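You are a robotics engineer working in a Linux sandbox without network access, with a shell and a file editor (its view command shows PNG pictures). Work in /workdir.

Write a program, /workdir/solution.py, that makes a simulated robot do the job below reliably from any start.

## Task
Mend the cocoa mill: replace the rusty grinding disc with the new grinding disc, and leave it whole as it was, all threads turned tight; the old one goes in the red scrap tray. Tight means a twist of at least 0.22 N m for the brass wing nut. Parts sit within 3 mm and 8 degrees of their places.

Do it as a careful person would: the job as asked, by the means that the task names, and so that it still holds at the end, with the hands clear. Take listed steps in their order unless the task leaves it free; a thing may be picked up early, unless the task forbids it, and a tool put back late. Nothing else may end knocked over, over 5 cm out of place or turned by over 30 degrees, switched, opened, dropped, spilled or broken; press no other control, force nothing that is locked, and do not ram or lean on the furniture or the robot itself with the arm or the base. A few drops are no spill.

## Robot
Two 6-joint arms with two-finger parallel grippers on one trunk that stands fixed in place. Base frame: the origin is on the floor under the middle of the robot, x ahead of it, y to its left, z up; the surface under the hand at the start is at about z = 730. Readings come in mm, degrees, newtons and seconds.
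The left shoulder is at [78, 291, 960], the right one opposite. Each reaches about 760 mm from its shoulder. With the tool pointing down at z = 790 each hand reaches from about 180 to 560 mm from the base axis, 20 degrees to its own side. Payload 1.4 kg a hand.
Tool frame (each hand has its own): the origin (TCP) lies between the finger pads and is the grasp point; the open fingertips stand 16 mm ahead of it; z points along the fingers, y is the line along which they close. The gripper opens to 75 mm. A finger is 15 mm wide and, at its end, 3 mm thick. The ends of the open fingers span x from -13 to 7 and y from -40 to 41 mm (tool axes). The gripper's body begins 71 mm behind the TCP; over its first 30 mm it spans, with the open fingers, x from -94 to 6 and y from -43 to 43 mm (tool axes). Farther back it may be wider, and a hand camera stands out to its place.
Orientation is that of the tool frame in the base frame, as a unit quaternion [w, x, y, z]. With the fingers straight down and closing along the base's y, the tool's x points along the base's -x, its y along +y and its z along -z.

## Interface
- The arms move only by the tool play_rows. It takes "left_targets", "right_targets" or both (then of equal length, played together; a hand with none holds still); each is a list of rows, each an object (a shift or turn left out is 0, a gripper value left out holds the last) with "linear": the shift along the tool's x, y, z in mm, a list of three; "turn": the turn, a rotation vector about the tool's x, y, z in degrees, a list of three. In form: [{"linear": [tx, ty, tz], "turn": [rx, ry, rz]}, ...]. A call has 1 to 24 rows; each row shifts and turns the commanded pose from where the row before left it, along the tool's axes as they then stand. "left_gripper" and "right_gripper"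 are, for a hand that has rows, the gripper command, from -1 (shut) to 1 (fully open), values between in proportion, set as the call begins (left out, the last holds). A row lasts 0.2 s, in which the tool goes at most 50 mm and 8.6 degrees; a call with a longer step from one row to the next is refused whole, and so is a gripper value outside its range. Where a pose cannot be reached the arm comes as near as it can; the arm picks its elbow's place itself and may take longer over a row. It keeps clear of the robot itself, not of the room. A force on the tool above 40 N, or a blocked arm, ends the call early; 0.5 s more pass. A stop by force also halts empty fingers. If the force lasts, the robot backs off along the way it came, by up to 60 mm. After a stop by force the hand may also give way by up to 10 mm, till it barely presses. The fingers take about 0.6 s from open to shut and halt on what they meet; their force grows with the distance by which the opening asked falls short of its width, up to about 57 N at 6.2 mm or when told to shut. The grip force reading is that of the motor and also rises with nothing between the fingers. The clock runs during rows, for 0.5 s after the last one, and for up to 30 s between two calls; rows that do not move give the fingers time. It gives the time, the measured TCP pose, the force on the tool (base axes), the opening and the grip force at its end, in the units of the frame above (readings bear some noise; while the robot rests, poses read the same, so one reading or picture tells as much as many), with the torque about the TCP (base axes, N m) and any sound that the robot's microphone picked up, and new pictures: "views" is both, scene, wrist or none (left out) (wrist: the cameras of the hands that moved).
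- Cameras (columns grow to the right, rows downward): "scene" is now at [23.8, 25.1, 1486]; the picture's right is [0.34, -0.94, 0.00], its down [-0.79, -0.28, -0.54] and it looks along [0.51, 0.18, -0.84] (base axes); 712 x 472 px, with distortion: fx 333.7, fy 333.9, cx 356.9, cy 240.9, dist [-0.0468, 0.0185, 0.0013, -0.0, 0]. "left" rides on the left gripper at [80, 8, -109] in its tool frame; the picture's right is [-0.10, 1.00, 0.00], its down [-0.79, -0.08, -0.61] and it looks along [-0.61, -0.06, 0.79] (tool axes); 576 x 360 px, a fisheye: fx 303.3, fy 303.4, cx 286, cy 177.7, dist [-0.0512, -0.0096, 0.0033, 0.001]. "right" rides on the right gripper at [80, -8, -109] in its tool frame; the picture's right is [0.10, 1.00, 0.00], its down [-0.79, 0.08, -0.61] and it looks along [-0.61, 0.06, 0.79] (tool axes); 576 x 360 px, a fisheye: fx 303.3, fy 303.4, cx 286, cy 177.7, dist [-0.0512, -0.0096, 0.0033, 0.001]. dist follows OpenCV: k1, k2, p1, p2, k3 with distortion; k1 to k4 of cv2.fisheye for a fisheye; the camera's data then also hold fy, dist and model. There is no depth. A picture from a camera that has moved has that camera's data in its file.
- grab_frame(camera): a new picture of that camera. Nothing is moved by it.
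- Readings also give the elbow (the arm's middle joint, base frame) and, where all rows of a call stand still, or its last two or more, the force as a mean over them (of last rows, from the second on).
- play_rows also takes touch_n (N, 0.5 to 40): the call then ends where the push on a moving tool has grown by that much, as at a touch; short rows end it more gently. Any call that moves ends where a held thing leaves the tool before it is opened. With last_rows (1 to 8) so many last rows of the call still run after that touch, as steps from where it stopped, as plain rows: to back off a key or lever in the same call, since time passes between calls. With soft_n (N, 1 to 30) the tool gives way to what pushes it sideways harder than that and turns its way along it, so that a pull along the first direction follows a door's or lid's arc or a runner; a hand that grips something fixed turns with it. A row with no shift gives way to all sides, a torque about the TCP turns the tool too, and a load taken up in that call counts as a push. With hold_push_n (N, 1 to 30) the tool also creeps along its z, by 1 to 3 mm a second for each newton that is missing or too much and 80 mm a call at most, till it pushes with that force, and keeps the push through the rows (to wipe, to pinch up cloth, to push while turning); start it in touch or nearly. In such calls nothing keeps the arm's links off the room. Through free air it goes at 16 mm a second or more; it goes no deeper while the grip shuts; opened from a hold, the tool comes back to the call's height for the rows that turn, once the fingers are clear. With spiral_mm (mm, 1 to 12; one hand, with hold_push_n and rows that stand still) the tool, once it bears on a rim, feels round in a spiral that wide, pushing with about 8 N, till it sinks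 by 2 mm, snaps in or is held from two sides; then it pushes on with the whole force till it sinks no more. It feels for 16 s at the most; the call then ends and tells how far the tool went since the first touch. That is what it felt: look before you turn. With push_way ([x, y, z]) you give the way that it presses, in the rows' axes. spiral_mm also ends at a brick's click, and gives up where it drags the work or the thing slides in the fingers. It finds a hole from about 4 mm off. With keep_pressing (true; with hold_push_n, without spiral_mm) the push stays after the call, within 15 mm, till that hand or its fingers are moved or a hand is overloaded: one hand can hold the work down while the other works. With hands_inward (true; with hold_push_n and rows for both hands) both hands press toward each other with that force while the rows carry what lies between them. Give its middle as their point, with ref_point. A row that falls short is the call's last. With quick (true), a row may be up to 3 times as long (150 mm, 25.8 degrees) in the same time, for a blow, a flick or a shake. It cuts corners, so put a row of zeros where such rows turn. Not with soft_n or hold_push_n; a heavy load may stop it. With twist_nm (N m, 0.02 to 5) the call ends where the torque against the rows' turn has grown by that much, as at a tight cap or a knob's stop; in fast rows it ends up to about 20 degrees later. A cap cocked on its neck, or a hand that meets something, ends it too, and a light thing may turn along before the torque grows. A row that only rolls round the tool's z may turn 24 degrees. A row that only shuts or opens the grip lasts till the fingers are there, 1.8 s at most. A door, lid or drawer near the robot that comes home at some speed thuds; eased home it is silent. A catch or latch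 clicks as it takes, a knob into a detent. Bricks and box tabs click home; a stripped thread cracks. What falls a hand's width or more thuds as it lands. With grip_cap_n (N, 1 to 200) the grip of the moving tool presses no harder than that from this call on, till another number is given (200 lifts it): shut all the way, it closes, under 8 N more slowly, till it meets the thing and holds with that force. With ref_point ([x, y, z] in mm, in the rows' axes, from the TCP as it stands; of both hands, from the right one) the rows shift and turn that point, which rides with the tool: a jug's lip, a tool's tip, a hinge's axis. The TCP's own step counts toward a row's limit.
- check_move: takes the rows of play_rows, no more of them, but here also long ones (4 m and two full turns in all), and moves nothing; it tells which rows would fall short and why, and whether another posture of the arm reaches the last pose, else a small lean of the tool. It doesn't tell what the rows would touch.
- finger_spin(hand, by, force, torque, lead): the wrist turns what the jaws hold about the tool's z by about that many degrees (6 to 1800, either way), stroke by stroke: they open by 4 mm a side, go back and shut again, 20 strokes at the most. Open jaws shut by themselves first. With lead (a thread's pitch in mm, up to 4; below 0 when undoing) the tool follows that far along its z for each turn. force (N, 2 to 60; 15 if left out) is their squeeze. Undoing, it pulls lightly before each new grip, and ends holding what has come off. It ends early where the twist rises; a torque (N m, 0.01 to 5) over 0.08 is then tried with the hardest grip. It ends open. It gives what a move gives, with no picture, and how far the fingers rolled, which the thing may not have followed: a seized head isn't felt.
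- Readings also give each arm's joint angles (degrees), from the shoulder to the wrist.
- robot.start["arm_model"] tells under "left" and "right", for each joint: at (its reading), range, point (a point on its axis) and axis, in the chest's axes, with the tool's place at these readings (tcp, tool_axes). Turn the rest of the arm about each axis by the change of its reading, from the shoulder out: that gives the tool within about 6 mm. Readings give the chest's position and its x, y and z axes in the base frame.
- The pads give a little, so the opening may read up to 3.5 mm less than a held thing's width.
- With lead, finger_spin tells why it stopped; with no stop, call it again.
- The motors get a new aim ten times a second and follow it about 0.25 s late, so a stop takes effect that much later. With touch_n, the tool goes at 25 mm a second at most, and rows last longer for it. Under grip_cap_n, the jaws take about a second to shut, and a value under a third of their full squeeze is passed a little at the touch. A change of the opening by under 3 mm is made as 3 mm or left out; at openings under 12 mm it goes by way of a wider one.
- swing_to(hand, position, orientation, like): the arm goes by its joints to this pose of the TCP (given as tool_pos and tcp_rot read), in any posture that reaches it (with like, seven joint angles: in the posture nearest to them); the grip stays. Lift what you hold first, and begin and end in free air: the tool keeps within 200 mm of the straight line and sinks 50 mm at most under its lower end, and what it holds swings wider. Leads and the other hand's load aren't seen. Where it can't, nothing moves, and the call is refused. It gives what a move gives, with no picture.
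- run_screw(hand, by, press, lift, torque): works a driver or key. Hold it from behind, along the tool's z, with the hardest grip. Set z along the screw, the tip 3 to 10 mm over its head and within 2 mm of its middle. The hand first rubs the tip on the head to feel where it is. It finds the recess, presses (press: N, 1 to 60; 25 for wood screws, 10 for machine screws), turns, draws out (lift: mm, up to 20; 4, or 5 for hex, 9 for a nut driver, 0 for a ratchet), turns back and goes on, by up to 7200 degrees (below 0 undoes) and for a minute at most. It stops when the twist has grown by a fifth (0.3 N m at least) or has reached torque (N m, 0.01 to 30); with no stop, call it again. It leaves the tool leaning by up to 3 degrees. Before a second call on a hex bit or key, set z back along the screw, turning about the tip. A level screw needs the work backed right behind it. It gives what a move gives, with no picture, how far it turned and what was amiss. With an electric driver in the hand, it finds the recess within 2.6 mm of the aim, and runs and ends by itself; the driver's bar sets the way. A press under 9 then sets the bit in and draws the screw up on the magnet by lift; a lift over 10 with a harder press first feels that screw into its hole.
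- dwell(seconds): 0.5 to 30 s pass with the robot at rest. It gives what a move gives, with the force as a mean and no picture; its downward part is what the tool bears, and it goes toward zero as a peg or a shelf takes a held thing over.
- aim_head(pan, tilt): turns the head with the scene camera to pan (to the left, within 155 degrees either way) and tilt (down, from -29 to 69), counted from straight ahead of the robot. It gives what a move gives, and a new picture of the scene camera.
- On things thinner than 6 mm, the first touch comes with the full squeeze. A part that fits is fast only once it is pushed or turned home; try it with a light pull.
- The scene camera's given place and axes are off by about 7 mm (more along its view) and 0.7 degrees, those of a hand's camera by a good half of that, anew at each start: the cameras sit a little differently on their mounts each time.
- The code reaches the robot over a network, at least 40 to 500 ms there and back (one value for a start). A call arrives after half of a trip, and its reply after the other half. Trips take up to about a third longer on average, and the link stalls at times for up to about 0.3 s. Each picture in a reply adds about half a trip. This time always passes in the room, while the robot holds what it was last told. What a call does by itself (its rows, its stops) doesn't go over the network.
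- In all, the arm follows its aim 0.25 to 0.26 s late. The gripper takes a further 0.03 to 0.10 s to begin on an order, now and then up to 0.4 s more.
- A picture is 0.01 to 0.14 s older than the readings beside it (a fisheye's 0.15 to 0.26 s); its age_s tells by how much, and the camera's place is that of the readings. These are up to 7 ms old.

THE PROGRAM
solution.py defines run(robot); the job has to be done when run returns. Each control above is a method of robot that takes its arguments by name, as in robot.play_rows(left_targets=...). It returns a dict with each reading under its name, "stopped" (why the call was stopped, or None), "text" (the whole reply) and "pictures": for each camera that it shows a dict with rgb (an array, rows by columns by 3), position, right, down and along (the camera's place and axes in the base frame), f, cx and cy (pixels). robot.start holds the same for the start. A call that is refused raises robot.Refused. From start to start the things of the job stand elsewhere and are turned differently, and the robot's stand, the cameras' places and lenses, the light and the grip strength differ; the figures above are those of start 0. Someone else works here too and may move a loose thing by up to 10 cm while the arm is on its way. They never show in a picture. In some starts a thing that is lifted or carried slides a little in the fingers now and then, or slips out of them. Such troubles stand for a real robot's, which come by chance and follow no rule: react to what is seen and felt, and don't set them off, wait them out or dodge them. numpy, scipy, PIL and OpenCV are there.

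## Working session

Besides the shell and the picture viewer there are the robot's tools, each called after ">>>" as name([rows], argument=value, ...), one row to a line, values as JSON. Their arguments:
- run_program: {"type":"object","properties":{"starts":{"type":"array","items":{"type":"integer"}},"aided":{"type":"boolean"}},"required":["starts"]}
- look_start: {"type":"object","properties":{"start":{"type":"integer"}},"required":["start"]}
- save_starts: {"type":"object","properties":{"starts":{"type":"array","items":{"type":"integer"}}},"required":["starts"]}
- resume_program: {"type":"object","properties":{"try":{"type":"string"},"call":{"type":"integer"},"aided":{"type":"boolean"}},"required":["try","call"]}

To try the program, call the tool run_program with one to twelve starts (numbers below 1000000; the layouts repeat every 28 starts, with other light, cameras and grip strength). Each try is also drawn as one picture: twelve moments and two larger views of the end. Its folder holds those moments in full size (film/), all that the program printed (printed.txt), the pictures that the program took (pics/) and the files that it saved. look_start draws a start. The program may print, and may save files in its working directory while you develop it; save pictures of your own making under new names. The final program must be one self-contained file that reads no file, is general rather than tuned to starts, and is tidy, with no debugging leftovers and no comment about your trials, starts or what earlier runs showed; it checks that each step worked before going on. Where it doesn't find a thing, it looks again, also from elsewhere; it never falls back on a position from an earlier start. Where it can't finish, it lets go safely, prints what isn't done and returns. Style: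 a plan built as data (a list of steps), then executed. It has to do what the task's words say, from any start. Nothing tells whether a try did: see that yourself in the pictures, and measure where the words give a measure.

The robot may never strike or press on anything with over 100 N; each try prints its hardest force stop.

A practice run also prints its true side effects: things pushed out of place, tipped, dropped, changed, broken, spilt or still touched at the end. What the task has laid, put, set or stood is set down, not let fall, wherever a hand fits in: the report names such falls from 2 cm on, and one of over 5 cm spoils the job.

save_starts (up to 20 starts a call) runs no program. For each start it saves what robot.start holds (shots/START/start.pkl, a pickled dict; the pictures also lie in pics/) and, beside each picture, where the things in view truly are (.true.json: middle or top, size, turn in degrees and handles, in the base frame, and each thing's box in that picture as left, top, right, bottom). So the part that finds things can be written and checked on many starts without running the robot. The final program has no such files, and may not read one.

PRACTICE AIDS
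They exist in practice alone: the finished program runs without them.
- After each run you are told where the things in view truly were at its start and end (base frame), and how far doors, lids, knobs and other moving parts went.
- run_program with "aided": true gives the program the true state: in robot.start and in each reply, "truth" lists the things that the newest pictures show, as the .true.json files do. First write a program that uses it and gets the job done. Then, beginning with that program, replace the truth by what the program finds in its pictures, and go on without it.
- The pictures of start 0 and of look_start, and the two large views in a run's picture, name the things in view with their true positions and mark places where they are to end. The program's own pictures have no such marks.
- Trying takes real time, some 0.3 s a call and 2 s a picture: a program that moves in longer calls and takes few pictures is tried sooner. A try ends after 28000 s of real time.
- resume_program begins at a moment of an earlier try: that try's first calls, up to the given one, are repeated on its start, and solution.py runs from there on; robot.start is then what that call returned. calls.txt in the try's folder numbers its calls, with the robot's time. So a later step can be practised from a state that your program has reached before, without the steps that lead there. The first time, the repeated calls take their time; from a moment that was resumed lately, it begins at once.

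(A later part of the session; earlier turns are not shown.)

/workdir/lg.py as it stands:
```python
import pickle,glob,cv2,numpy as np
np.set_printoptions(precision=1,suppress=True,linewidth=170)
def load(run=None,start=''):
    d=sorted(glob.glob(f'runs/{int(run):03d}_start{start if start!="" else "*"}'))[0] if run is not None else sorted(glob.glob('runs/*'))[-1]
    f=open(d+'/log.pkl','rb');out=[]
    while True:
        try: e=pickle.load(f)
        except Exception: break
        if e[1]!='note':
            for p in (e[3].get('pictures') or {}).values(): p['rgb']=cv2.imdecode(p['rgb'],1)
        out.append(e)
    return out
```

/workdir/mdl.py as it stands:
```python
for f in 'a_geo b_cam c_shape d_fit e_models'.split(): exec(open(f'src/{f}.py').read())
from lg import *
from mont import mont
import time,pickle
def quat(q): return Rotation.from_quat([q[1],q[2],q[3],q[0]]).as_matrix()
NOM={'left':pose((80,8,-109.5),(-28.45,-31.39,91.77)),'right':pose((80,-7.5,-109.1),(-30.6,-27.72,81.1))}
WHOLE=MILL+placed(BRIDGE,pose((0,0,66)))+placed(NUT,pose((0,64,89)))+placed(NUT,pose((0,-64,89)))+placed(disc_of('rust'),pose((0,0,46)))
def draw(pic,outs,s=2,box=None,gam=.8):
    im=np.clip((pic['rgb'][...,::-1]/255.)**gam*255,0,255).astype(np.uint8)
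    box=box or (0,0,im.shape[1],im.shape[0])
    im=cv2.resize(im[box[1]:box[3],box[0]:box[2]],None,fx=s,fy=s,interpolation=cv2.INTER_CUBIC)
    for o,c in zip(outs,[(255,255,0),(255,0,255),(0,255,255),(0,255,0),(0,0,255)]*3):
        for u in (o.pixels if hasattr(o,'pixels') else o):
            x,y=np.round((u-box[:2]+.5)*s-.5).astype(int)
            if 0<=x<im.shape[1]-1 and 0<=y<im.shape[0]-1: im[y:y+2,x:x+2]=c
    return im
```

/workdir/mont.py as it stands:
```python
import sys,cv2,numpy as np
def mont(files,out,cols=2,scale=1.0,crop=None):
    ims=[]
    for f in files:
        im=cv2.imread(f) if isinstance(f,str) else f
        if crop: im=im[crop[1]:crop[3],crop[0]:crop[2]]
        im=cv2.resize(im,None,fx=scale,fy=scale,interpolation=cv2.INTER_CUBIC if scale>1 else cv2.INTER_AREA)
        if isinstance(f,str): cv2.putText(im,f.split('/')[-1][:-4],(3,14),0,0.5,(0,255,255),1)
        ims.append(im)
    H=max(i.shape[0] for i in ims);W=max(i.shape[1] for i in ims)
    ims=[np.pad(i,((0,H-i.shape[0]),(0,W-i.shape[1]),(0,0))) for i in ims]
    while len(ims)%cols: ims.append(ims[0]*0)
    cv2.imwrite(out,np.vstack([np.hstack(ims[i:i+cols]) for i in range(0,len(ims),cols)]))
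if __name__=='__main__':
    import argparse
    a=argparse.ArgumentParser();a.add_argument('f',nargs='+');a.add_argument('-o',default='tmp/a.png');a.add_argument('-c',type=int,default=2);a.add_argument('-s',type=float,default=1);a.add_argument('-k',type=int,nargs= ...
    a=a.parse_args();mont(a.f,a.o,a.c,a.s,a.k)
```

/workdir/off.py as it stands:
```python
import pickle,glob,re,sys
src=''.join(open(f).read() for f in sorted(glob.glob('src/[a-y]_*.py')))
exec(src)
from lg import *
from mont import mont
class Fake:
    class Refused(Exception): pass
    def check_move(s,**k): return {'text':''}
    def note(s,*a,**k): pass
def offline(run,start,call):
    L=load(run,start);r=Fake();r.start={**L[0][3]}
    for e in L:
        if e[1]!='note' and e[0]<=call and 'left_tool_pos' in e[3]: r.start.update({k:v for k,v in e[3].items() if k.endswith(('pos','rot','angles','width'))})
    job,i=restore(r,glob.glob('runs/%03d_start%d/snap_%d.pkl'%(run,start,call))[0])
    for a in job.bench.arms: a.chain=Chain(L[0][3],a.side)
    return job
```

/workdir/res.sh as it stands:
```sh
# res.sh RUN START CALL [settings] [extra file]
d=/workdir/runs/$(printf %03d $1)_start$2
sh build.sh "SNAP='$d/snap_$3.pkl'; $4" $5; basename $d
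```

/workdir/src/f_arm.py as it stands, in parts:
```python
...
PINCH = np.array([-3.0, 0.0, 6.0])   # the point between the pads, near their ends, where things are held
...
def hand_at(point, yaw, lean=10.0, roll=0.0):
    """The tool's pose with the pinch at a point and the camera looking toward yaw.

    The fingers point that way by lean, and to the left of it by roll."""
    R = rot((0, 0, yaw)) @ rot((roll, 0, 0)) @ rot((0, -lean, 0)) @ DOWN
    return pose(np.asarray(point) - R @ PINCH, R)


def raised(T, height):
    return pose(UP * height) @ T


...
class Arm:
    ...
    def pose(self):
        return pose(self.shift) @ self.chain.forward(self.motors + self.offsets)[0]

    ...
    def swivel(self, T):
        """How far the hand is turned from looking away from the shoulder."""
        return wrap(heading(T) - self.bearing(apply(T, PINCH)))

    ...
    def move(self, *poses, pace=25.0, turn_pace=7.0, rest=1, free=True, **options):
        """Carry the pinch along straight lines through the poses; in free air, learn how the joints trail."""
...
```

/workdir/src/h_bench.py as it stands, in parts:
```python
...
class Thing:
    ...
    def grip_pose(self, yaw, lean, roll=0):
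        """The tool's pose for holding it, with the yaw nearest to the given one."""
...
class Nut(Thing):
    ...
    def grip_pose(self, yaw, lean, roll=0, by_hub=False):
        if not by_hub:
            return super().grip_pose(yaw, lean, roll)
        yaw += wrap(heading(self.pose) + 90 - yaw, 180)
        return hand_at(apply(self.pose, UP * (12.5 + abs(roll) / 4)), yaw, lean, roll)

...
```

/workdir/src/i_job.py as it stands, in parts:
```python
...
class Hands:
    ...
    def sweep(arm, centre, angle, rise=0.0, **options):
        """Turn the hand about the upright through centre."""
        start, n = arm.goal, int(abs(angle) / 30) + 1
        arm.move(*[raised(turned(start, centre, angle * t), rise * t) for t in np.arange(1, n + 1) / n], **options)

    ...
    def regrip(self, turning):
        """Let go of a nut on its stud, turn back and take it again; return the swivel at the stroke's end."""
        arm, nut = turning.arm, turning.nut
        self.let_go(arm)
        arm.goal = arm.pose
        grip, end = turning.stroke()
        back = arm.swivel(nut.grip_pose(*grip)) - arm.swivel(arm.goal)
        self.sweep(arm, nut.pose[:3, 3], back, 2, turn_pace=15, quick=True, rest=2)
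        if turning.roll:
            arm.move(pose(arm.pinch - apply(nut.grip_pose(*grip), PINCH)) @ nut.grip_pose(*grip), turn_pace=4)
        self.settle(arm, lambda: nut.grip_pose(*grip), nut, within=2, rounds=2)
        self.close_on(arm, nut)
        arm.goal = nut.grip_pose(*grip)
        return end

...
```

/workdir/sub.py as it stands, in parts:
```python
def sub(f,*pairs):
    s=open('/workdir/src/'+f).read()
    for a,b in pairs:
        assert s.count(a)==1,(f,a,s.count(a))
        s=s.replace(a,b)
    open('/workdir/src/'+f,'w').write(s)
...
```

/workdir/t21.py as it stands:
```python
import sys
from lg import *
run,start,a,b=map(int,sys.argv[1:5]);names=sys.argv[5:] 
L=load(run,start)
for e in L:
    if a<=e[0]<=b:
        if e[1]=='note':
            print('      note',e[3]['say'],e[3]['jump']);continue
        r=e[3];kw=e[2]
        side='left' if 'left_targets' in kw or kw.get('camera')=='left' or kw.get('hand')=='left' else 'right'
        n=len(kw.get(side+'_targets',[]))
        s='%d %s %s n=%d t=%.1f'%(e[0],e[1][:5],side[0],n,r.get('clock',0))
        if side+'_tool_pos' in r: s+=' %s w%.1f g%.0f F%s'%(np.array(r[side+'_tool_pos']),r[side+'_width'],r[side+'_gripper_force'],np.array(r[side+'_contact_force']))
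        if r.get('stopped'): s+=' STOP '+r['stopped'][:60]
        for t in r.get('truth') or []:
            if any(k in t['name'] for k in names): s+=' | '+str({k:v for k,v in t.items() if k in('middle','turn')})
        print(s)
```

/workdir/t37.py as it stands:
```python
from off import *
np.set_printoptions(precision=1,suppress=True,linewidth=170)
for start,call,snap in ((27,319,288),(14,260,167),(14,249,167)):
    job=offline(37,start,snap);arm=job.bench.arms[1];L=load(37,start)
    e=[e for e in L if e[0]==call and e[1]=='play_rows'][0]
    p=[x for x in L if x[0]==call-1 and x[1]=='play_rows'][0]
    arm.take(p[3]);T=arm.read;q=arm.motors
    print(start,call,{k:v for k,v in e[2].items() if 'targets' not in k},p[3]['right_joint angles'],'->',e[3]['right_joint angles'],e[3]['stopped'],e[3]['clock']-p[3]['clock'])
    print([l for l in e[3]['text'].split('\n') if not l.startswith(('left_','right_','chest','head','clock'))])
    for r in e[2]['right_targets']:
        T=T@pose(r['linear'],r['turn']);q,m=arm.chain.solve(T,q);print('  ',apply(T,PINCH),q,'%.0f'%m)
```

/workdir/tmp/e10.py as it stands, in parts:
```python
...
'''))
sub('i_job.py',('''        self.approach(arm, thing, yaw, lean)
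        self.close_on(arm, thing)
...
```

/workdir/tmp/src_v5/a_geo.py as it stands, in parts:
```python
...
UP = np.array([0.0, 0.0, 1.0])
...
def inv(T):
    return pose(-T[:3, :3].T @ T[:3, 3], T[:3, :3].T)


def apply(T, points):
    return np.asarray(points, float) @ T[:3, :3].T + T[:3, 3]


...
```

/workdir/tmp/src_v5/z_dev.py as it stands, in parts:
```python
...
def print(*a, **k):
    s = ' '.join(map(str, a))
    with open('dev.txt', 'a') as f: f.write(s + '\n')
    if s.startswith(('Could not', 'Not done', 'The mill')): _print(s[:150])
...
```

```bash
cd /workdir && python3 t21.py 37 27 305 326 nut; python3 t21.py 37 14 246 268 nut; python3 t37.py | head -60
```

```text
305 grab_ r n=0 t=0.0 | {} | {}
      note 0.65/672 second wing nut 0.75 [ 0.3 -0.7  0.1]
306 play_ r n=11 t=704.0 [486.5 -96.2 845.2] w63.9 g0 F[ 0.2 -0.8  2.6] | {} | {}
307 grab_ r n=0 t=0.0 | {} | {}
      note 0.66/682 second wing nut 0.75 [ 0.4  0.6 -0.1]
308 play_ r n=4 t=707.5 [486.8 -95.9 844.6] w40.8 g54 F[-0.5 -1.1  3.5] | {} | {}
309 play_ r n=21 t=712.7 [492.1 -95.3 845.5] w40.8 g54 F[-7.3 -3.7 -0.7] | {} | {}
310 play_ r n=4 t=714.7 [492.1 -95.1 845.6] w63.9 g0 F[-7.1 -4.  -1.4] | {} | {}
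311 play_ r n=16 t=718.9 [488.9 -93.  849.2] w63.9 g0 F[-6.3 -3.4 -0.4] | {} | {}
312 grab_ r n=0 t=0.0 | {} | {}
      note 0.65/324 second wing nut 0.73 [-0.8  3.   0.2]
313 play_ r n=11 t=723.4 [488.1 -94.3 843.6] w63.9 g0 F[-0.6  0.2  2.8] | {} | {}
314 grab_ r n=0 t=0.0 | {} | {}
      note 0.64/341 second wing nut 0.76 [-0.6 -0.6 -0.6]
315 play_ r n=4 t=726.7 [487.6 -94.7 840.7] w40.8 g54 F[-3.  -0.9  2.6] | {} | {}
316 play_ r n=24 t=732.6 [491.  -97.2 843.2] w40.8 g54 F[-5.7 -3.7 -3.5] | {} | {}
317 play_ r n=5 t=734.6 [491.9 -96.2 842.6] w40.8 g54 F[-7.4 -3.3 -2.4] | {} | {}
318 play_ r n=4 t=736.6 [490.6 -96.8 843.2] w63.9 g0 F[-5.9 -3.7 -0.4] | {} | {}
319 play_ r n=14 t=740.4 [447.9 -93.9 838.2] w63.6 g0 F[-13.   -1.9  -0.4] | {} | {}
320 grab_ r n=0 t=0.0 | {} | {}
      note 0.64/637 second wing nut 0.73 [-2.7  1.9 -1.1]
321 play_ r n=24 t=747.8 [ 334.5 -305.3  918.5] w63.9 g0 F[3.8 0.8 1.9] | {} | {}
322 play_ r n=14 t=751.6 [ 254.8 -408.4  958.5] w63.9 g0 F[ 0.9  1.1 -2.8] | {} | {}
323 swing r n=0 t=752.8 [ 251.6 -403.8  957.7] w63.9 g0 F[ 0.6 -0.3  0.6] | {} | {}
324 aim_h r n=0 t=754.3 [ 251.5 -403.4  957.3] w63.9 g0 F[-0.3 -0.4  0.3] | {} | {}
325 grab_ r n=0 t=0.0 | {} | {}
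326 aim_h r n=0 t=757.5 [ 251.4 -403.3  957.2] w63.9 g0 F[0.4 0.6 0.6] | {} | {}
246 grab_ r n=0 t=0.0 | {} | {}
      note 0.65/496 held 0.69 [ 2.2 -2.9 -0.5]
247 play_ r n=3 t=532.2 [ 493.5 -206.7  843.5] w40.9 g60 F[ 1.3 -0.1  4.2] | {} | {}
248 play_ r n=4 t=533.9 [ 493.1 -206.8  840.7] w63.8 g0 F[1.1 0.4 1.1] | {} | {}
249 play_ r n=16 t=537.8 [ 482.8 -195.4  843.4] w63.8 g0 F[-7.8 -1.5 -0.4] | {} | {}
250 grab_ r n=0 t=0.0 | {} | {}
      note 0.63/362 second wing nut 0.76 [-1.8  2.9  0.3]
251 play_ r n=11 t=541.4 [ 487.  -200.5  844.3] w63.8 g0 F[1.  0.5 1.7] | {} | {}
252 grab_ r n=0 t=0.0 | {} | {}
      note 0.63/337 second wing nut 0.74 [-0.2 -0.2  0.3]
253 play_ r n=4 t=544.1 [ 487.  -200.9  843.3] w40.9 g60 F[0.2 0.  3.8] | {} | {}
254 play_ r n=24 t=549.8 [ 491.  -206.8  844.4] w40.9 g60 F[-5.6 -0.8 -3.9] | {} | {}
255 play_ r n=7 t=551.8 [ 493.  -205.   843.9] w40.9 g60 F[-7.  -2.2 -0.6] | {} | {}
256 play_ r n=4 t=553.3 [ 491.9 -205.   845.1] w40.9 g60 F[ -6.1  -2.7 -11.8] | {} | {}
257 grab_ r n=0 t=0.0 | {} | {}
      note 0.64/504 held 0.71 [ 2.8 -2.4  0.1]
258 play_ r n=3 t=555.5 [ 493.1 -205.   843.5] w40.9 g60 F[-0.8 -0.4  4.2] | {} | {}
259 play_ r n=4 t=557.2 [ 494.3 -204.8  839. ] w63.8 g0 F[ 0.5 -0.3  2.5] | {} | {}
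260 play_ r n=16 t=561.1 [ 446.  -186.4  836.8] w63.6 g0 F[-11.4   0.6   0.1] | {} | {}
261 grab_ r n=0 t=0.0 | {} | {}
      note 0.65/618 second wing nut 0.77 [-4.7  3.7 -0.4]
262 play_ r n=24 t=567.5 [ 304.4 -357.8  927.3] w63.8 g0 F[3.4 0.4 0.4] | {} | {}
263 play_ r n=9 t=570.0 [ 253.3 -402.2  952.5] w63.8 g0 F[3.1 0.4 0. ] | {} | {}
264 swing r n=0 t=570.8 [ 253.9 -401.1  952.5] w63.8 g0 F[-1.3  1.1 -1.8] | {} | {}
265 aim_h r n=0 t=572.0 [ 254.2 -400.7  952.6] w63.8 g0 F[-2.4  1.7 -1.8] | {} | {}
266 grab_ r n=0 t=0.0 | {} | {}
267 aim_h r n=0 t=574.2 [ 254.4 -400.8  952.8] w63.8 g0 F[-1.4  0.9 -1.9] | {} | {}
268 grab_ r n=0 t=0.0 | {} | {}
27 319 {'quick': True} [27.2, 48.5, 0.0, 65.9, 63.2, 80.5, -90.0] -> [25.5, 48.2, 0.0, 67.9, 68.8, 98.5, 85.3] None 3.7999999999999545
["right joints allow a turn about the tool's z of: [30.0, -210.0]"]
   [487.3 -94.1 836.9] [ 27.   47.6  67.8  59.1  80.6 -73.3] 29
   [491.  -96.1 844.4] [ 26.6  46.4  68.3  56.3  82.  -58.3] 32
   [493.1 -98.8 844.6] [ 26.   46.2  68.7  53.8  83.7 -43.4] 34
   [494.1 -99.  844.8] [ 25.7  46.   69.   51.9  85.8 -28.8] 36
   [494.9 -99.7 844.9] [ 25.4  45.9  69.3  50.6  88.4 -14.3] 37
   [ 495.7 -100.4  845.1] [25.  45.8 69.5 50.1 91.1  0.1] 38
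   [ 493.8 -102.5  845. ] [24.7 45.7 69.6 50.8 93.9 14.4] 37
   [ 491.7 -104.6  846.2] [24.4 45.7 69.2 52.8 96.5 28.9] 35
   [ 492.6 -105.3  847.3] [24.1 45.7 69.  54.4 98.9 43.5] 34
   [ 498.  -104.   849.9] [ 23.9  46.2  67.4  56.7 100.7  58.3] 31
   [ 496.8 -105.1  846.3] [ 23.8  46.8  67.   59.5 102.   73.3] 29
   [ 494.1 -106.7  837.6] [ 23.7  48.1  66.6  62.5 102.6  88.5] 25
   [ 494.1 -106.7  837.6] [ 23.7  48.1  66.6  62.5 102.6  88.5] 25
   [ 494.1 -106.7  837.6] [ 23.7  48.1  66.6  62.5 102.6  88.5] 25
14 260 {'quick': True} [13.7, 44.4, 0.0, 74.0, 63.1, 78.6, -93.1] -> [12.3, 44.0, 0.0, 76.7, 68.3, 95.0, 83.0] None 3.8999999999999773
["right joints allow a turn about the tool's z of: [30.0, -210.0]"]
   [ 496.3 -204.4  839. ] [ 13.4  43.   75.3  59.4  79.5 -79.1] 29
   [ 497.8 -206.5  844.8] [ 13.2  42.   75.7  57.1  80.5 -66.2] 31
   [ 497.4 -208.5  844.9] [ 12.8  41.8  76.1  55.1  81.8 -53.5] 33
   [ 496.7 -209.4  845. ] [ 12.6  41.6  76.5  53.4  83.4 -40.8] 35
   [ 495.8 -209.8  845.2] [ 12.4  41.4  76.8  52.2  85.3 -28.3] 36
   [ 494.8 -210.2  845.3] [ 12.1  41.3  77.   51.4  87.4 -15.8] 37
   [ 493.8 -210.2  845.5] [11.9 41.2 77.1 51.1 89.6 -3.4] 37
   [ 488.4 -210.9  845.6] [11.6 41.1 77.2 52.4 91.8  9. ] 36
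   [ 486.2 -210.7  846.6] [11.4 41.1 77.  53.7 93.9 21.6] 34
   [ 487.4 -209.7  848.4] [11.2 41.1 76.5 55.  95.8 34.2] 33
   [ 491.4 -208.   850. ] [11.1 41.6 75.2 56.7 97.3 46.9] 31
   [ 490.8 -207.1  847.2] [11.  42.2 74.8 58.8 98.5 59.7] 29
   [ 488.7 -206.4  840.4] [10.9 43.4 74.3 61.2 99.3 72.7] 27
   [ 488.1 -205.4  839.1] [10.9 43.8 74.  63.7 99.5 85.8] 24
   [ 488.1 -205.4  839.1] [10.9 43.8 74.  63.7 99.5 85.8] 24
   [ 488.1 -205.4  839.1] [10.9 43.8 74.  63.7 99.5 85.8] 24
14 249 {'quick': True} [13.4, 44.0, 0.0, 74.3, 63.4, 78.4, -93.5] -> [11.9, 44.2, 0.0, 73.6, 64.6, 99.8, 85.3] None 3.8999999999999773
["right joints allow a turn about the tool's z of: [30.0, -210.0]"]
   [ 494.7 -206.2  848. ] [ 13.3  41.6  75.6  60.2  79.6 -79.4] 28
   [ 494.2 -207.6  848.1] [ 13.2  41.2  76.2  57.7  80.6 -66.4] 30
   [ 493.6 -208.3  848.2] [ 13.   40.9  76.8  55.5  81.9 -53.6] 32
   [ 492.9 -209.3  848.3] [ 12.8  40.7  77.2  53.7  83.6 -40.8] 34
   [ 492.3 -210.1  848.5] [ 12.6  40.5  77.5  52.4  85.6 -28.2] 36
   [ 491.5 -210.   848.6] [ 12.4  40.4  77.7  51.6  87.9 -15.7] 36
   [ 491.4 -209.4  849.2] [12.2 40.4 77.6 51.4 90.2 -3.2] 37
   [ 486.8 -209.8  850. ] [12.1 40.7 76.9 53.3 92.5  9.3] 35
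   [ 490.5 -208.2  849.2] [11.9 41.6 75.4 54.3 94.7 21.9] 34
   [ 488.2 -207.8  842.3] [11.7 42.8 75.  55.8 96.6 34.5] 32
   [ 487.9 -207.1  841.9] [11.6 43.2 74.4 57.8 98.3 47.3] 30
   [ 487.8 -206.2  842.1] [11.5 43.5 73.7 60.2 99.5 60.2] 28
   [ 488.  -205.5  842.3] [ 11.4  43.9  73.   62.8 100.3  73.1] 25
   [ 488.3 -204.7  842.5] [ 11.4  44.3  72.2  65.5 100.5  86.2] 22
   [ 488.3 -204.7  842.5] [ 11.4  44.3  72.2  65.5 100.5  86.2] 22
   [ 488.3 -204.7  842.5] [ 11.4  44.3  72.2  65.5 100.5  86.2] 22
```

```bash
cd /workdir && cat t16.py | head -30; python3 t16.py 37 27 314 320 && python3 - <<'E'
from off import *
np.set_printoptions(precision=1,suppress=True,linewidth=170)
for start,calls in ((27,(307,312,314,320)),(14,(250,252,257,261))):
    L=load(37,start)
    for e in L:
        if e[1]=='note' and e[2]=='look' and e[0] in calls:
            k=e[3];T=inv(k['world'])@k['X'];M=k['poses']['mill'];P=inv(M)@T
            tips=np.array([(x,s*(k['width']/2+1.5),14.6) for s in(1,-1) for x in(5.7,-6.3)])
            print(start,e[0],'pinch',apply(P,PINCH),'tips',apply(P,tips).tolist().__repr__()[:0],apply(P,tips).round(0).tolist(),'nut',(inv(M)@k['poses']['second wing nut'])[:3,3])
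E
```

```text
from mdl import *
import sys
L=load(int(sys.argv[1]),int(sys.argv[2]));calls=[int(a) for a in sys.argv[3:]]
SH={'mill':MILL,'new disc':disc_of('steel'),'rusty disc':disc_of('rust'),'bridge':BRIDGE,'first wing nut':NUT,'second wing nut':NUT,'scrap tray':TRAY}
pics={e[0]:e[3]['pictures'] for e in L if e[1]=='grab_frame'}
ims=[]
for e in L:
    if e[1]=='note' and e[2]=='look' and e[0] in calls:
        k=e[3];p=pics[e[0]][k['side']];lens=Lens(p)
        sc={n:(SH[n],k['world']@T) for n,T in k['poses'].items() if T is not None}
        F=(fingers(k['width']),k['X'])
        outs=[Outline(lens,*sc[n],[F]+[v for m,v in sc.items() if m!=n]) for n in sc]
        im=draw(p,outs,2,(60,0,500,360));cv2.putText(im,'%d %s'%(e[0],k['say']),(3,16),0,.55,(0,255,255),1);ims.append(im)
        print(e[0],k['say'],k['jump'])
mont(ims,'tmp/a.png',2,1 if len(ims)<=4 else .7)
314 0.64/341 second wing nut 0.76 [-0.6 -0.6 -0.6]
320 0.64/637 second wing nut 0.73 [-2.7  1.9 -1.1]
27 307 pinch [  1.  -64.  107.2] tips  [[-6.0, -30.0, 97.0], [6.0, -31.0, 99.0], [-6.0, -97.0, 97.0], [6.0, -97.0, 99.0]] nut [ -0.  -64.   89.2]
27 312 pinch [  1.9 -62.4 111.6] tips  [[30.0, -43.0, 102.0], [35.0, -53.0, 104.0], [-31.0, -69.0, 101.0], [-27.0, -80.0, 103.0]] nut [ -0.  -64.   89.4]
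27 314 pinch [  0.4 -64.1 105.6] tips  [[28.0, -44.0, 96.0], [33.0, -55.0, 98.0], [-33.0, -71.0, 96.0], [-28.0, -82.0, 98.0]] nut [ -0.  -64.   89.6]
27 320 pinch [-43.  -61.3 100.6] tips  [[-18.0, -40.0, 87.0], [-13.0, -50.0, 88.0], [-77.0, -70.0, 95.0], [-71.0, -81.0, 97.0]] nut [ -0.  -64.   89.6]
14 250 pinch [ -4.3 -58.8 108.3] tips  [[26.0, -44.0, 98.0], [29.0, -56.0, 100.0], [-39.0, -60.0, 99.0], [-36.0, -71.0, 101.0]] nut [ -0.4 -63.9  94.4]
14 252 pinch [ -0.1 -64.1 109.7] tips  [[31.0, -49.0, 100.0], [34.0, -61.0, 102.0], [-34.0, -65.0, 99.0], [-31.0, -77.0, 102.0]] nut [ -0.4 -63.9  94.5]
14 257 pinch [  0.4 -64.3 110.9] tips  [[-19.0, -76.0, 101.0], [-22.0, -65.0, 103.0], [23.0, -66.0, 101.0], [21.0, -55.0, 103.0]] nut [ -0.1 -63.5  95.9]
14 261 pinch [-44.1 -48.4  99.5] tips  [[-16.0, -32.0, 86.0], [-12.0, -43.0, 87.0], [-79.0, -51.0, 95.0], [-76.0, -62.0, 96.0]] nut [ -0.1 -63.5  94.6]
```

View /workdir/tmp/a.png

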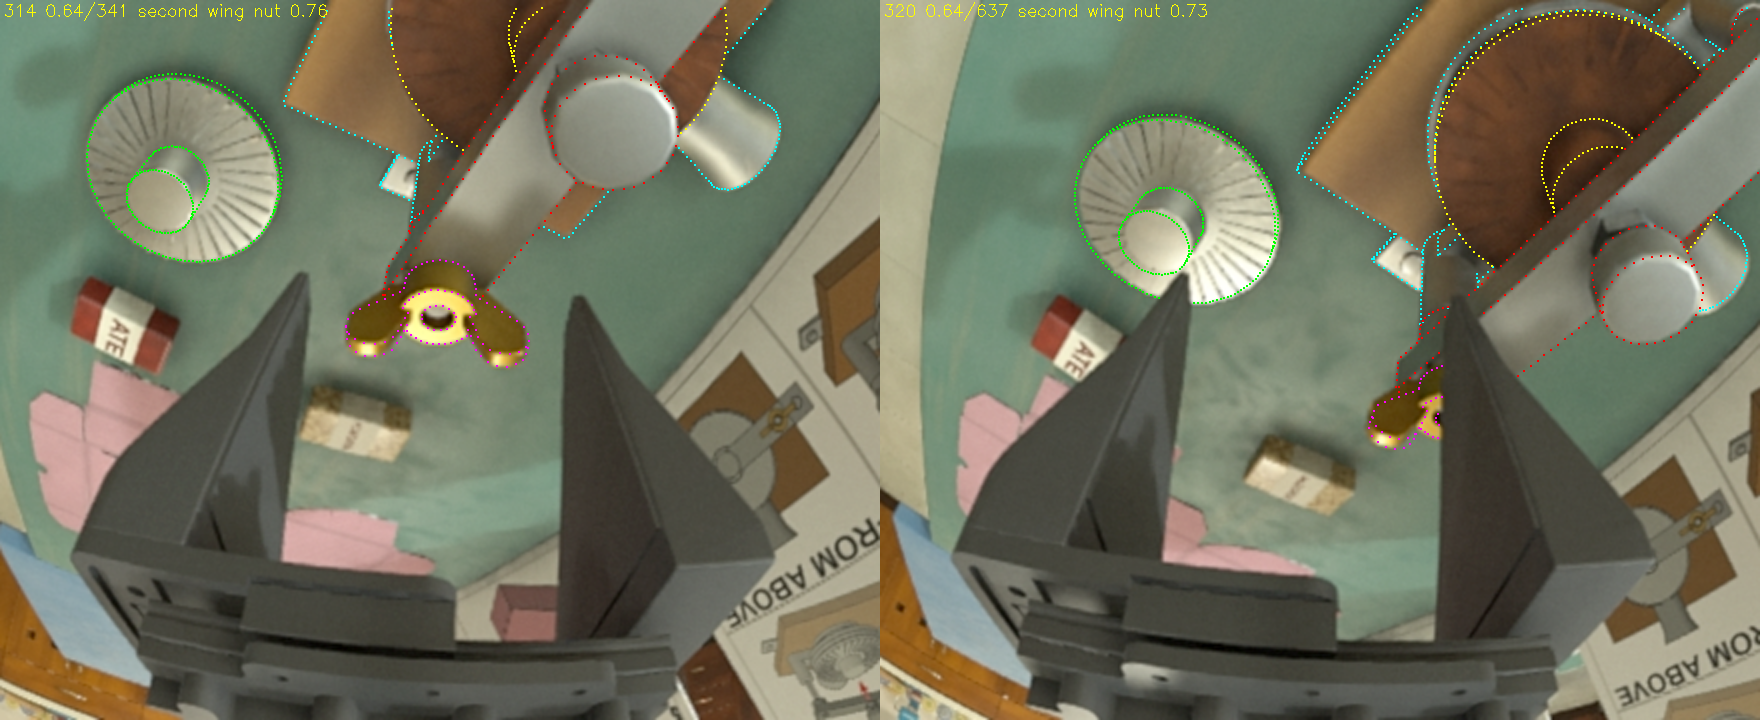

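```bash
cd /workdir && cp -r src tmp/src_v6 && python3 - <<'E'
from sub import *
sub('i_job.py',('''        back = arm.swivel(nut.grip_pose(*grip)) - arm.swivel(arm.goal)
        self.sweep(arm, nut.pose[:3, 3], back, 2, turn_pace=15, quick=True, rest=2)
        if turning.roll:
            arm.move(pose(arm.pinch - apply(nut.grip_pose(*grip), PINCH)) @ nut.grip_pose(*grip), turn_pace=4)
''','''        T, (yaw, lean, roll) = nut.grip_pose(*grip), grip
        above, back = apply(T, PINCH) + 11 * UP, arm.swivel(T) - arm.swivel(arm.goal)
        way = [hand_at(above, yaw - back * t, lean, roll * (1 - 2 * t)) for t in np.linspace(1, 0, 8)]
        arm.move(raised(arm.goal, 11), *way, T, pace=6, turn_pace=15, quick=True, rest=2)
'''),('''Let go of a nut on its stud, turn back and take it again; return''','''Let go of a nut, turn back clear over the bridge and take it again; return'''))
E
sh res.sh 37 14 167 "LAST=3"; ls runs/037_start14/*.pkl runs/037_start27/*.pkl; grep -n "==" runs/037_start14/dev.txt
```

```text
037_start14
runs/037_start14/log.pkl
runs/037_start14/snap_0.pkl
runs/037_start14/snap_12.pkl
runs/037_start14/snap_167.pkl
runs/037_start14/snap_319.pkl
runs/037_start14/snap_353.pkl
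runs/037_start14/snap_398.pkl
runs/037_start14/snap_460.pkl
runs/037_start14/snap_500.pkl
runs/037_start14/snap_708.pkl
runs/037_start14/snap_895.pkl
runs/037_start14/snap_922.pkl
runs/037_start27/log.pkl
runs/037_start27/snap_0.pkl
runs/037_start27/snap_1058.pkl
runs/037_start27/snap_1082.pkl
runs/037_start27/snap_12.pkl
runs/037_start27/snap_288.pkl
runs/037_start27/snap_468.pkl
runs/037_start27/snap_506.pkl
runs/037_start27/snap_560.pkl
runs/037_start27/snap_600.pkl
runs/037_start27/snap_649.pkl
runs/037_start27/snap_865.pkl
1:== step 0 find the mill, the scrap tray and the new disc call 0
5:== step 1 take off the first wing nut call 12
15:== step 2 take off the second wing nut call 167
29:== step 3 take off the bridge call 319
32:== step 4 put the rusty disc in the scrap tray call 353
35:== step 5 put the new disc on the spindle call 398
40:== step 6 put the bridge back call 460
44:== step 7 screw on the first wing nut call 500
54:== step 8 screw on the second wing nut call 708
65:== step 9 check that the first wing nut is still tight call 895
73:== step 10 draw back and look the work over call 922
```

>>> resume_program(try="037_start14", call=167, aided=true)

```text
start 14: the program ran to its end; ended at 633 s after 124 calls; force stops 0; side effects: none; picture: runs/038_start14/film.png
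truly, at the start (base frame, mm): new grinding disc middle [619.0, -280.0, 742.0], turned -6.0 degrees; mill bridge middle [490.0, -139.0, 819.0], turned -90.0 degrees; brass wing nut middle [490.0, -75.0, 830.0], turned -90.0 degrees; brass wing nut middle [490.0, -203.0, 830.0], turned -90.0 degrees; rusty grinding disc middle [490.0, -139.0, 788.0], turned -90.0 degrees; red scrap tray top [490.0, 36.0, 734.0], turned -90.0 degrees; quince paste middle [390.0, -369.0, 739.0], turned 174.0 degrees; red scrap tray middle [490.0, 36.0, 741.0], turned -90.0 degrees; pink gift box left inner wall middle [420.0, -446.0, 731.0], turned to 0.0 degrees (shut 90.0, open 0.0); amaranth bar middle [530.0, -379.0, 739.0], turned -173.0 degrees; pink gift box left wall top middle [420.0, -474.0, 731.0], turned to 0.0 degrees (shut 90.0, open 0.0); pink gift box left front ear middle [342.0, -507.0, 731.0], turned to -0.0 degrees (shut 90.0, open 0.0); pink gift box left outer wall middle [420.0, -502.0, 731.0], turned to -0.0 degrees (shut 90.0, open 0.0); pink gift box left back ear middle [498.0, -507.0, 731.0], turned to 0.0 degrees (shut 90.0, open 0.0)
truly, at the end (base frame, mm): new grinding disc middle [619.0, -280.0, 742.0], turned -6.0 degrees; mill bridge middle [489.0, -139.0, 819.0], turned -90.0 degrees; brass wing nut middle [369.0, -114.0, 741.0], turned -60.0 degrees; brass wing nut middle [368.0, -204.0, 741.0], turned -72.0 degrees; rusty grinding disc middle [490.0, -139.0, 788.0], turned -90.0 degrees; red scrap tray top [490.0, 36.0, 734.0], turned -90.0 degrees; quince paste middle [390.0, -369.0, 739.0], turned 174.0 degrees; amaranth bar middle [530.0, -379.0, 739.0], turned -173.0 degrees; pink gift box left inner wall middle [420.0, -446.0, 731.0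], turned to 0.0 degrees (shut 90.0, open 0.0); red scrap tray middle [490.0, 36.0, 741.0], turned -90.0 degrees; pink gift box left wall top middle [420.0, -474.0, 731.0], turned to 0.0 degrees (shut 90.0, open 0.0); pink gift box left outer wall middle [420.0, -502.0, 731.0], turned to -0.0 degrees (shut 90.0, open 0.0); pink gift box left front ear middle [342.0, -507.0, 731.0], turned to -0.0 degrees (shut 90.0, open 0.0); pink gift box left back ear middle [498.0, -507.0, 731.0], turned to 0.0 degrees (shut 90.0, open 0.0); pink gift box left lid wing middle [580.0, -517.0, 731.0], turned to 0.0 degrees (shut 90.0, open 0.0); pink gift box front wall middle [341.0, -614.0, 731.0], turned to 0.0 degrees (shut 90.0, open 0.0)
truly, parts that move: pink gift box left inner wall turns from 90 (shut) to 0 (open) degrees: 0 at the start, 0 to 0 on the way, 0 at the end; pink gift box left wall top turns from 90 (shut) to 0 (open) degrees: 0 at the start, 0 to 0 on the way, 0 at the end; pink gift box left front ear turns from 90 (shut) to 0 (open) degrees: -0 at the start, -0 to -0 on the way, -0 at the end; pink gift box left outer wall turns from 90 (shut) to 0 (open) degrees: -0 at the start, -0 to -0 on the way, -0 at the end; pink gift box left back ear turns from 90 (shut) to 0 (open) degrees: 0 at the start, 0 to 0 on the way, 0 at the end; pink gift box front wall turns from 90 (shut) to 0 (open) degrees: 0 at the start, 0 to 0 on the way, 0 at the end; pink gift box back wall turns from 90 (shut) to 0 (open) degrees: -0 at the start, -0 to -0 on the way, -0 at the end; pink gift box left lid wing turns from 90 (shut) to 0 (open) degrees: 0 at the start, 0 to 0 on the way, 0 at the end
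```

```bash
cd /workdir; cat src/a_geo.py src/b_cam.py src/c_shape.py
```

```text
import copy
import itertools

import numpy as np
import cv2
from scipy import ndimage
from scipy.spatial import ConvexHull
from scipy.spatial.transform import Rotation

UP = np.array([0.0, 0.0, 1.0])


def rot(vector):
    """Rotation matrix of a rotation vector in degrees."""
    return cv2.Rodrigues(np.radians(np.asarray(vector, float)))[0]


def rotvec(matrix):
    """Rotation vector in degrees of a rotation matrix."""
    return Rotation.from_matrix(matrix).as_rotvec(degrees=True)


def pose(position=(0, 0, 0), turn=None):
    T = np.eye(4)
    T[:3, 3] = position
    if turn is not None:
        T[:3, :3] = turn if np.ndim(turn) == 2 else rot(turn)
    return T


def inv(T):
    return pose(-T[:3, :3].T @ T[:3, 3], T[:3, :3].T)


def apply(T, points):
    return np.asarray(points, float) @ T[:3, :3].T + T[:3, 3]


def unit(v):
    return v / np.maximum(np.linalg.norm(v, axis=-1, keepdims=True), 1e-9)


def bend(a, b):
    """The least turn that carries one direction into another."""
    axis = np.cross(a, b)
    return rot(unit(axis) * np.degrees(np.arctan2(np.linalg.norm(axis), np.dot(a, b))))


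def slant(direction):
    """The angle between a direction and the upright."""
    return np.degrees(np.arccos(np.clip(unit(direction)[2], -1, 1)))


def wrap(angle, period=360.0):
    return (angle + period / 2) % period - period / 2


class Chain:
    """An arm's kinematics in the base frame."""

    USED = [0, 1, 3, 4, 5, 6]

    def __init__(self, start, side):
        model = start["arm_model"][side]
        chest = pose(start["chest position"], np.array(start["chest axes"]).T)
        self.zero = np.array(model["at"])[self.USED]
        self.limits = np.array(model["range"])[self.USED]
        self.points = apply(chest, model["point"])[self.USED]
        self.axes = unit((np.array(model["axis"]) @ chest[:3, :3].T)[self.USED])
        axes = Rotation.from_matrix(np.array(model["tool_axes"]).T).as_matrix()
        self.tool = chest @ pose(model["tcp"], axes)
        self.base = self.points[0]

    def forward(self, q):
        """The tool's pose, and each joint's axis and a point on it."""
        T, points, axes = np.eye(4), [], []
        for point, axis, turn in zip(self.points, self.axes, q - self.zero):
            points.append(apply(T, point))
            axes.append(T[:3, :3] @ axis)
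            R = rot(axis * turn)
            T = T @ pose(point - R @ point, R)
        return T @ self.tool, np.array(points), np.array(axes)

    def gap(self, T, q):
        """What the tool lacks of a pose at these joint angles, and how each joint moves the tool."""
        now, points, axes = self.forward(q)
        return (np.r_[T[:3, 3] - now[:3, 3], 3 * rotvec(T[:3, :3] @ now[:3, :3].T)],
                np.vstack([np.radians(np.cross(axes, now[:3, 3] - points).T), 3 * axes.T]))

    def solve(self, T, q, offsets=0.0):
        """Joint angles for a pose, from a guess, and how many degrees they stay within their limits."""
        q = np.array(q, float)
        for _ in range(40):
            miss, J = self.gap(T, q)
            if np.abs(miss).max() < 0.05:
                return q, np.minimum(q - offsets - self.limits[:, 0], self.limits[:, 1] - q + offsets).min()
            step = np.linalg.solve(J.T @ J + 0.01 * np.eye(6), J.T @ miss)
            q += step * min(1, 25 / np.abs(step).max())
            q[2] = max(q[2], 15)
        return q, -20 - np.linalg.norm(miss)


class Lens:
    """Projection of a camera: x to the picture's right, y down, z along the view."""

    def __init__(self, picture):
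        self.focal = np.array([picture["f"], picture.get("fy", picture["f"])])
        self.centre = np.array([picture["cx"], picture["cy"]])
        self.dist = np.r_[np.asarray(picture.get("dist", []), float), np.zeros(5)]
        self.fisheye = picture.get("model") == "fisheye"
        self.height, self.width = picture["rgb"].shape[:2]
        self._rays = None

    def project(self, P):
        k = self.dist
        if self.fisheye:
            r = np.maximum(np.hypot(P[..., 0], P[..., 1]), 1e-9)
            t = np.minimum(np.arctan2(r, P[..., 2]), 1.5)
            t2 = t * t
            scale = t * (1 + t2 * (k[0] + t2 * (k[1] + t2 * (k[2] + t2 * k[3])))) / r
            return P[..., :2] * scale[..., None] * self.focal + self.centre
        xy = np.clip(P[..., :2] / np.maximum(P[..., 2:], 1e-6), -2, 2)
        x, y = xy[..., 0], xy[..., 1]
        r2 = x * x + y * y
        g = 1 + r2 * (k[0] + r2 * (k[1] + r2 * k[4]))
        u = x * g + 2 * k[2] * x * y + k[3] * (r2 + 2 * x * x)
        v = y * g + k[2] * (r2 + 2 * y * y) + 2 * k[3] * x * y
        return np.stack([u, v], -1) * self.focal + self.centre

    def ray(self, pixels):
        goal = (np.asarray(pixels, float) - self.centre) / self.focal
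        guess = goal.copy()
        for _ in range(8):
            if self.fisheye:
                t = np.maximum(np.linalg.norm(guess, axis=-1, keepdims=True), 1e-9)
                P = np.concatenate([guess * np.sin(t) / t, np.cos(t)], -1)
            else:
                P = np.concatenate([guess, np.ones_like(guess[..., :1])], -1)
            guess += goal - (self.project(P) - self.centre) / self.focal
        return unit(P)

    def rays(self):
        if self._rays is None:
            self._rays = self.ray(np.dstack(np.meshgrid(np.arange(self.width), np.arange(self.height))))
        return self._rays

    def shows(self, pixels, margin=2):
        return ((pixels[..., 0] >= margin) & (pixels[..., 0] <= self.width - 1 - margin)
                & (pixels[..., 1] >= margin) & (pixels[..., 1] <= self.height - 1 - margin))


def camera_pose(picture):
    axes = np.array([picture["right"], picture["down"], picture["along"]], float).T
    return pose(picture["position"], Rotation.from_matrix(axes).as_matrix())


# How each material looks against steel: lightness where it is sure, log(red / green), log(green / blue).
TINT = {"table": (0, -0.27, 0.07), "steel": (0, 0.0, 0.0), "wood": (0, 0.32, 0.45), "brass": (0, 0.2, 0.9),
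        "rust": (0, 0.5, 0.25), "red": (0, 0.95, 0.0), "finger": (-1.5, 0.0, 0.0)}


class Solid:
    """A convex piece of a thing, with points along its edges."""

    def __init__(self, corners, material, bores=(), traced=True):
        corners = np.asarray(corners, float)
        hull = ConvexHull(corners)
        self.corners = corners[hull.vertices]
        self.tint = np.array(TINT[material])
        self.planes = np.unique(hull.equations.round(5), axis=0)
        self.middle = (corners.min(0) + corners.max(0)) / 2
        self.radius = np.linalg.norm(corners - self.middle, axis=1).max()
        rows = []
        for i, face in enumerate(hull.simplices if traced else []):
            for k, j in enumerate(hull.neighbors[i]):
                a, b = hull.equations[i, :3], hull.equations[j, :3]
                if j > i and a @ b < 0.9999:
                    p, q = corners[np.delete(face, k)]
                    rows += self._along(p, q, a, b, a @ b < 0.75)
        for ring in bores:
            for p, q in zip(ring, np.roll(ring, 1, 0)):
                rows += self._along(p, q, UP, UP, True)
        self.edges = np.array(rows).reshape(-1, 13)

    @staticmethod
    def _along(p, q, a, b, sharp):
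        n = int(np.ceil(np.linalg.norm(q - p) / 2.5))
        return [np.r_[p + (q - p) * (i + 0.5) / n, (q - p) / n, a, b, sharp] for i in range(n)]

    def entry(self, eye, rays):
        """How far each ray goes before it enters the piece; infinity if it misses."""
        depth = np.full(len(rays), np.inf)
        to = self.middle - eye
        along = rays @ to
        near = np.flatnonzero(to @ to - along * np.abs(along) < self.radius ** 2)
        rate = rays[near] @ self.planes[:, :3].T
        t = -(self.planes[:, :3] @ eye + self.planes[:, 3]) / np.where(np.abs(rate) < 1e-9, 1e-9, rate)
        enter = np.where(rate < 0, t, -np.inf).max(1)
        hit = (enter < np.where(rate >= 0, t, np.inf).min(1)) & (enter > 0)
        depth[near[hit]] = enter[hit]
        return depth


def ring(radius, z, y=0.0, sides=36):
    a = np.arange(sides) * 2 * np.pi / sides
    return np.c_[radius * np.cos(a), y + radius * np.sin(a), np.full(sides, z)]


def lathe(profile, material, y=0.0, sides=36, **more):
    return Solid(np.vstack([ring(r, z, y, sides) for r, z in profile]), material, **more)


def box(xs, ys, zs, material, **more):
    return Solid([(x, y, z) for x in xs for y in ys for z in zs], material, **more)


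def cast(scene, rays):
    """Depth, tint and number of the first body on each ray from the camera; a scene lists (solids, pose)."""
    depth = np.full(len(rays), np.inf)
    tint = np.tile(TINT["table"], (len(rays), 1))
    body = np.full(len(rays), -1)
    for number, (solids, T) in enumerate(scene):
        eye, turned = inv(T)[:3, 3], rays @ T[:3, :3]
        for solid in solids:
            d = solid.entry(eye, turned)
            first = d < depth
            depth[first], tint[first], body[first] = d[first], solid.tint, number
    return depth, tint, body


class Outline:
    """The edges of a body that a camera would see."""

    def __init__(self, lens, solids, T, others=()):
        edges = np.vstack([s.edges for s in solids])
        sight = inv(T)[:3, 3] - edges[:, :3]
        front_a, front_b = (sight * edges[:, 6:9]).sum(1) > 0, (sight * edges[:, 9:12]).sum(1) > 0
        edges = edges[(front_a != front_b) | (front_a & front_b & (edges[:, 12] > 0))]
        P = apply(T, edges[:, :3])
        pixels = lens.project(P)
        step = lens.project(P + edges[:, 3:6] @ T[:3, :3].T * 0.1) - pixels
        normals = unit(step[:, ::-1] * [1, -1])
        scene = [(solids, T), *others]
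        seen = lens.shows(pixels, 3) & (cast(scene, unit(P))[0] > np.linalg.norm(P, axis=1) - 0.6)
        seen = np.flatnonzero(seen)
        before, behind = (cast(scene, lens.ray(pixels[seen] + s * normals[seen]))[1] for s in (-1.5, 1.5))
        dark = np.array([before[:, 0], behind[:, 0]]) < 0
        clear = dark.sum(0) == (solids[0].tint[0] < 0)
        seen, self.contrast = seen[clear], (behind - before)[clear]
        self.points, self.pixels, self.normals = edges[seen, :3], pixels[seen], normals[seen]
        self.weights = np.minimum(np.linalg.norm(step[seen], axis=1) * 10 / 4, 1)

    def __len__(self):
        return len(self.points)
```

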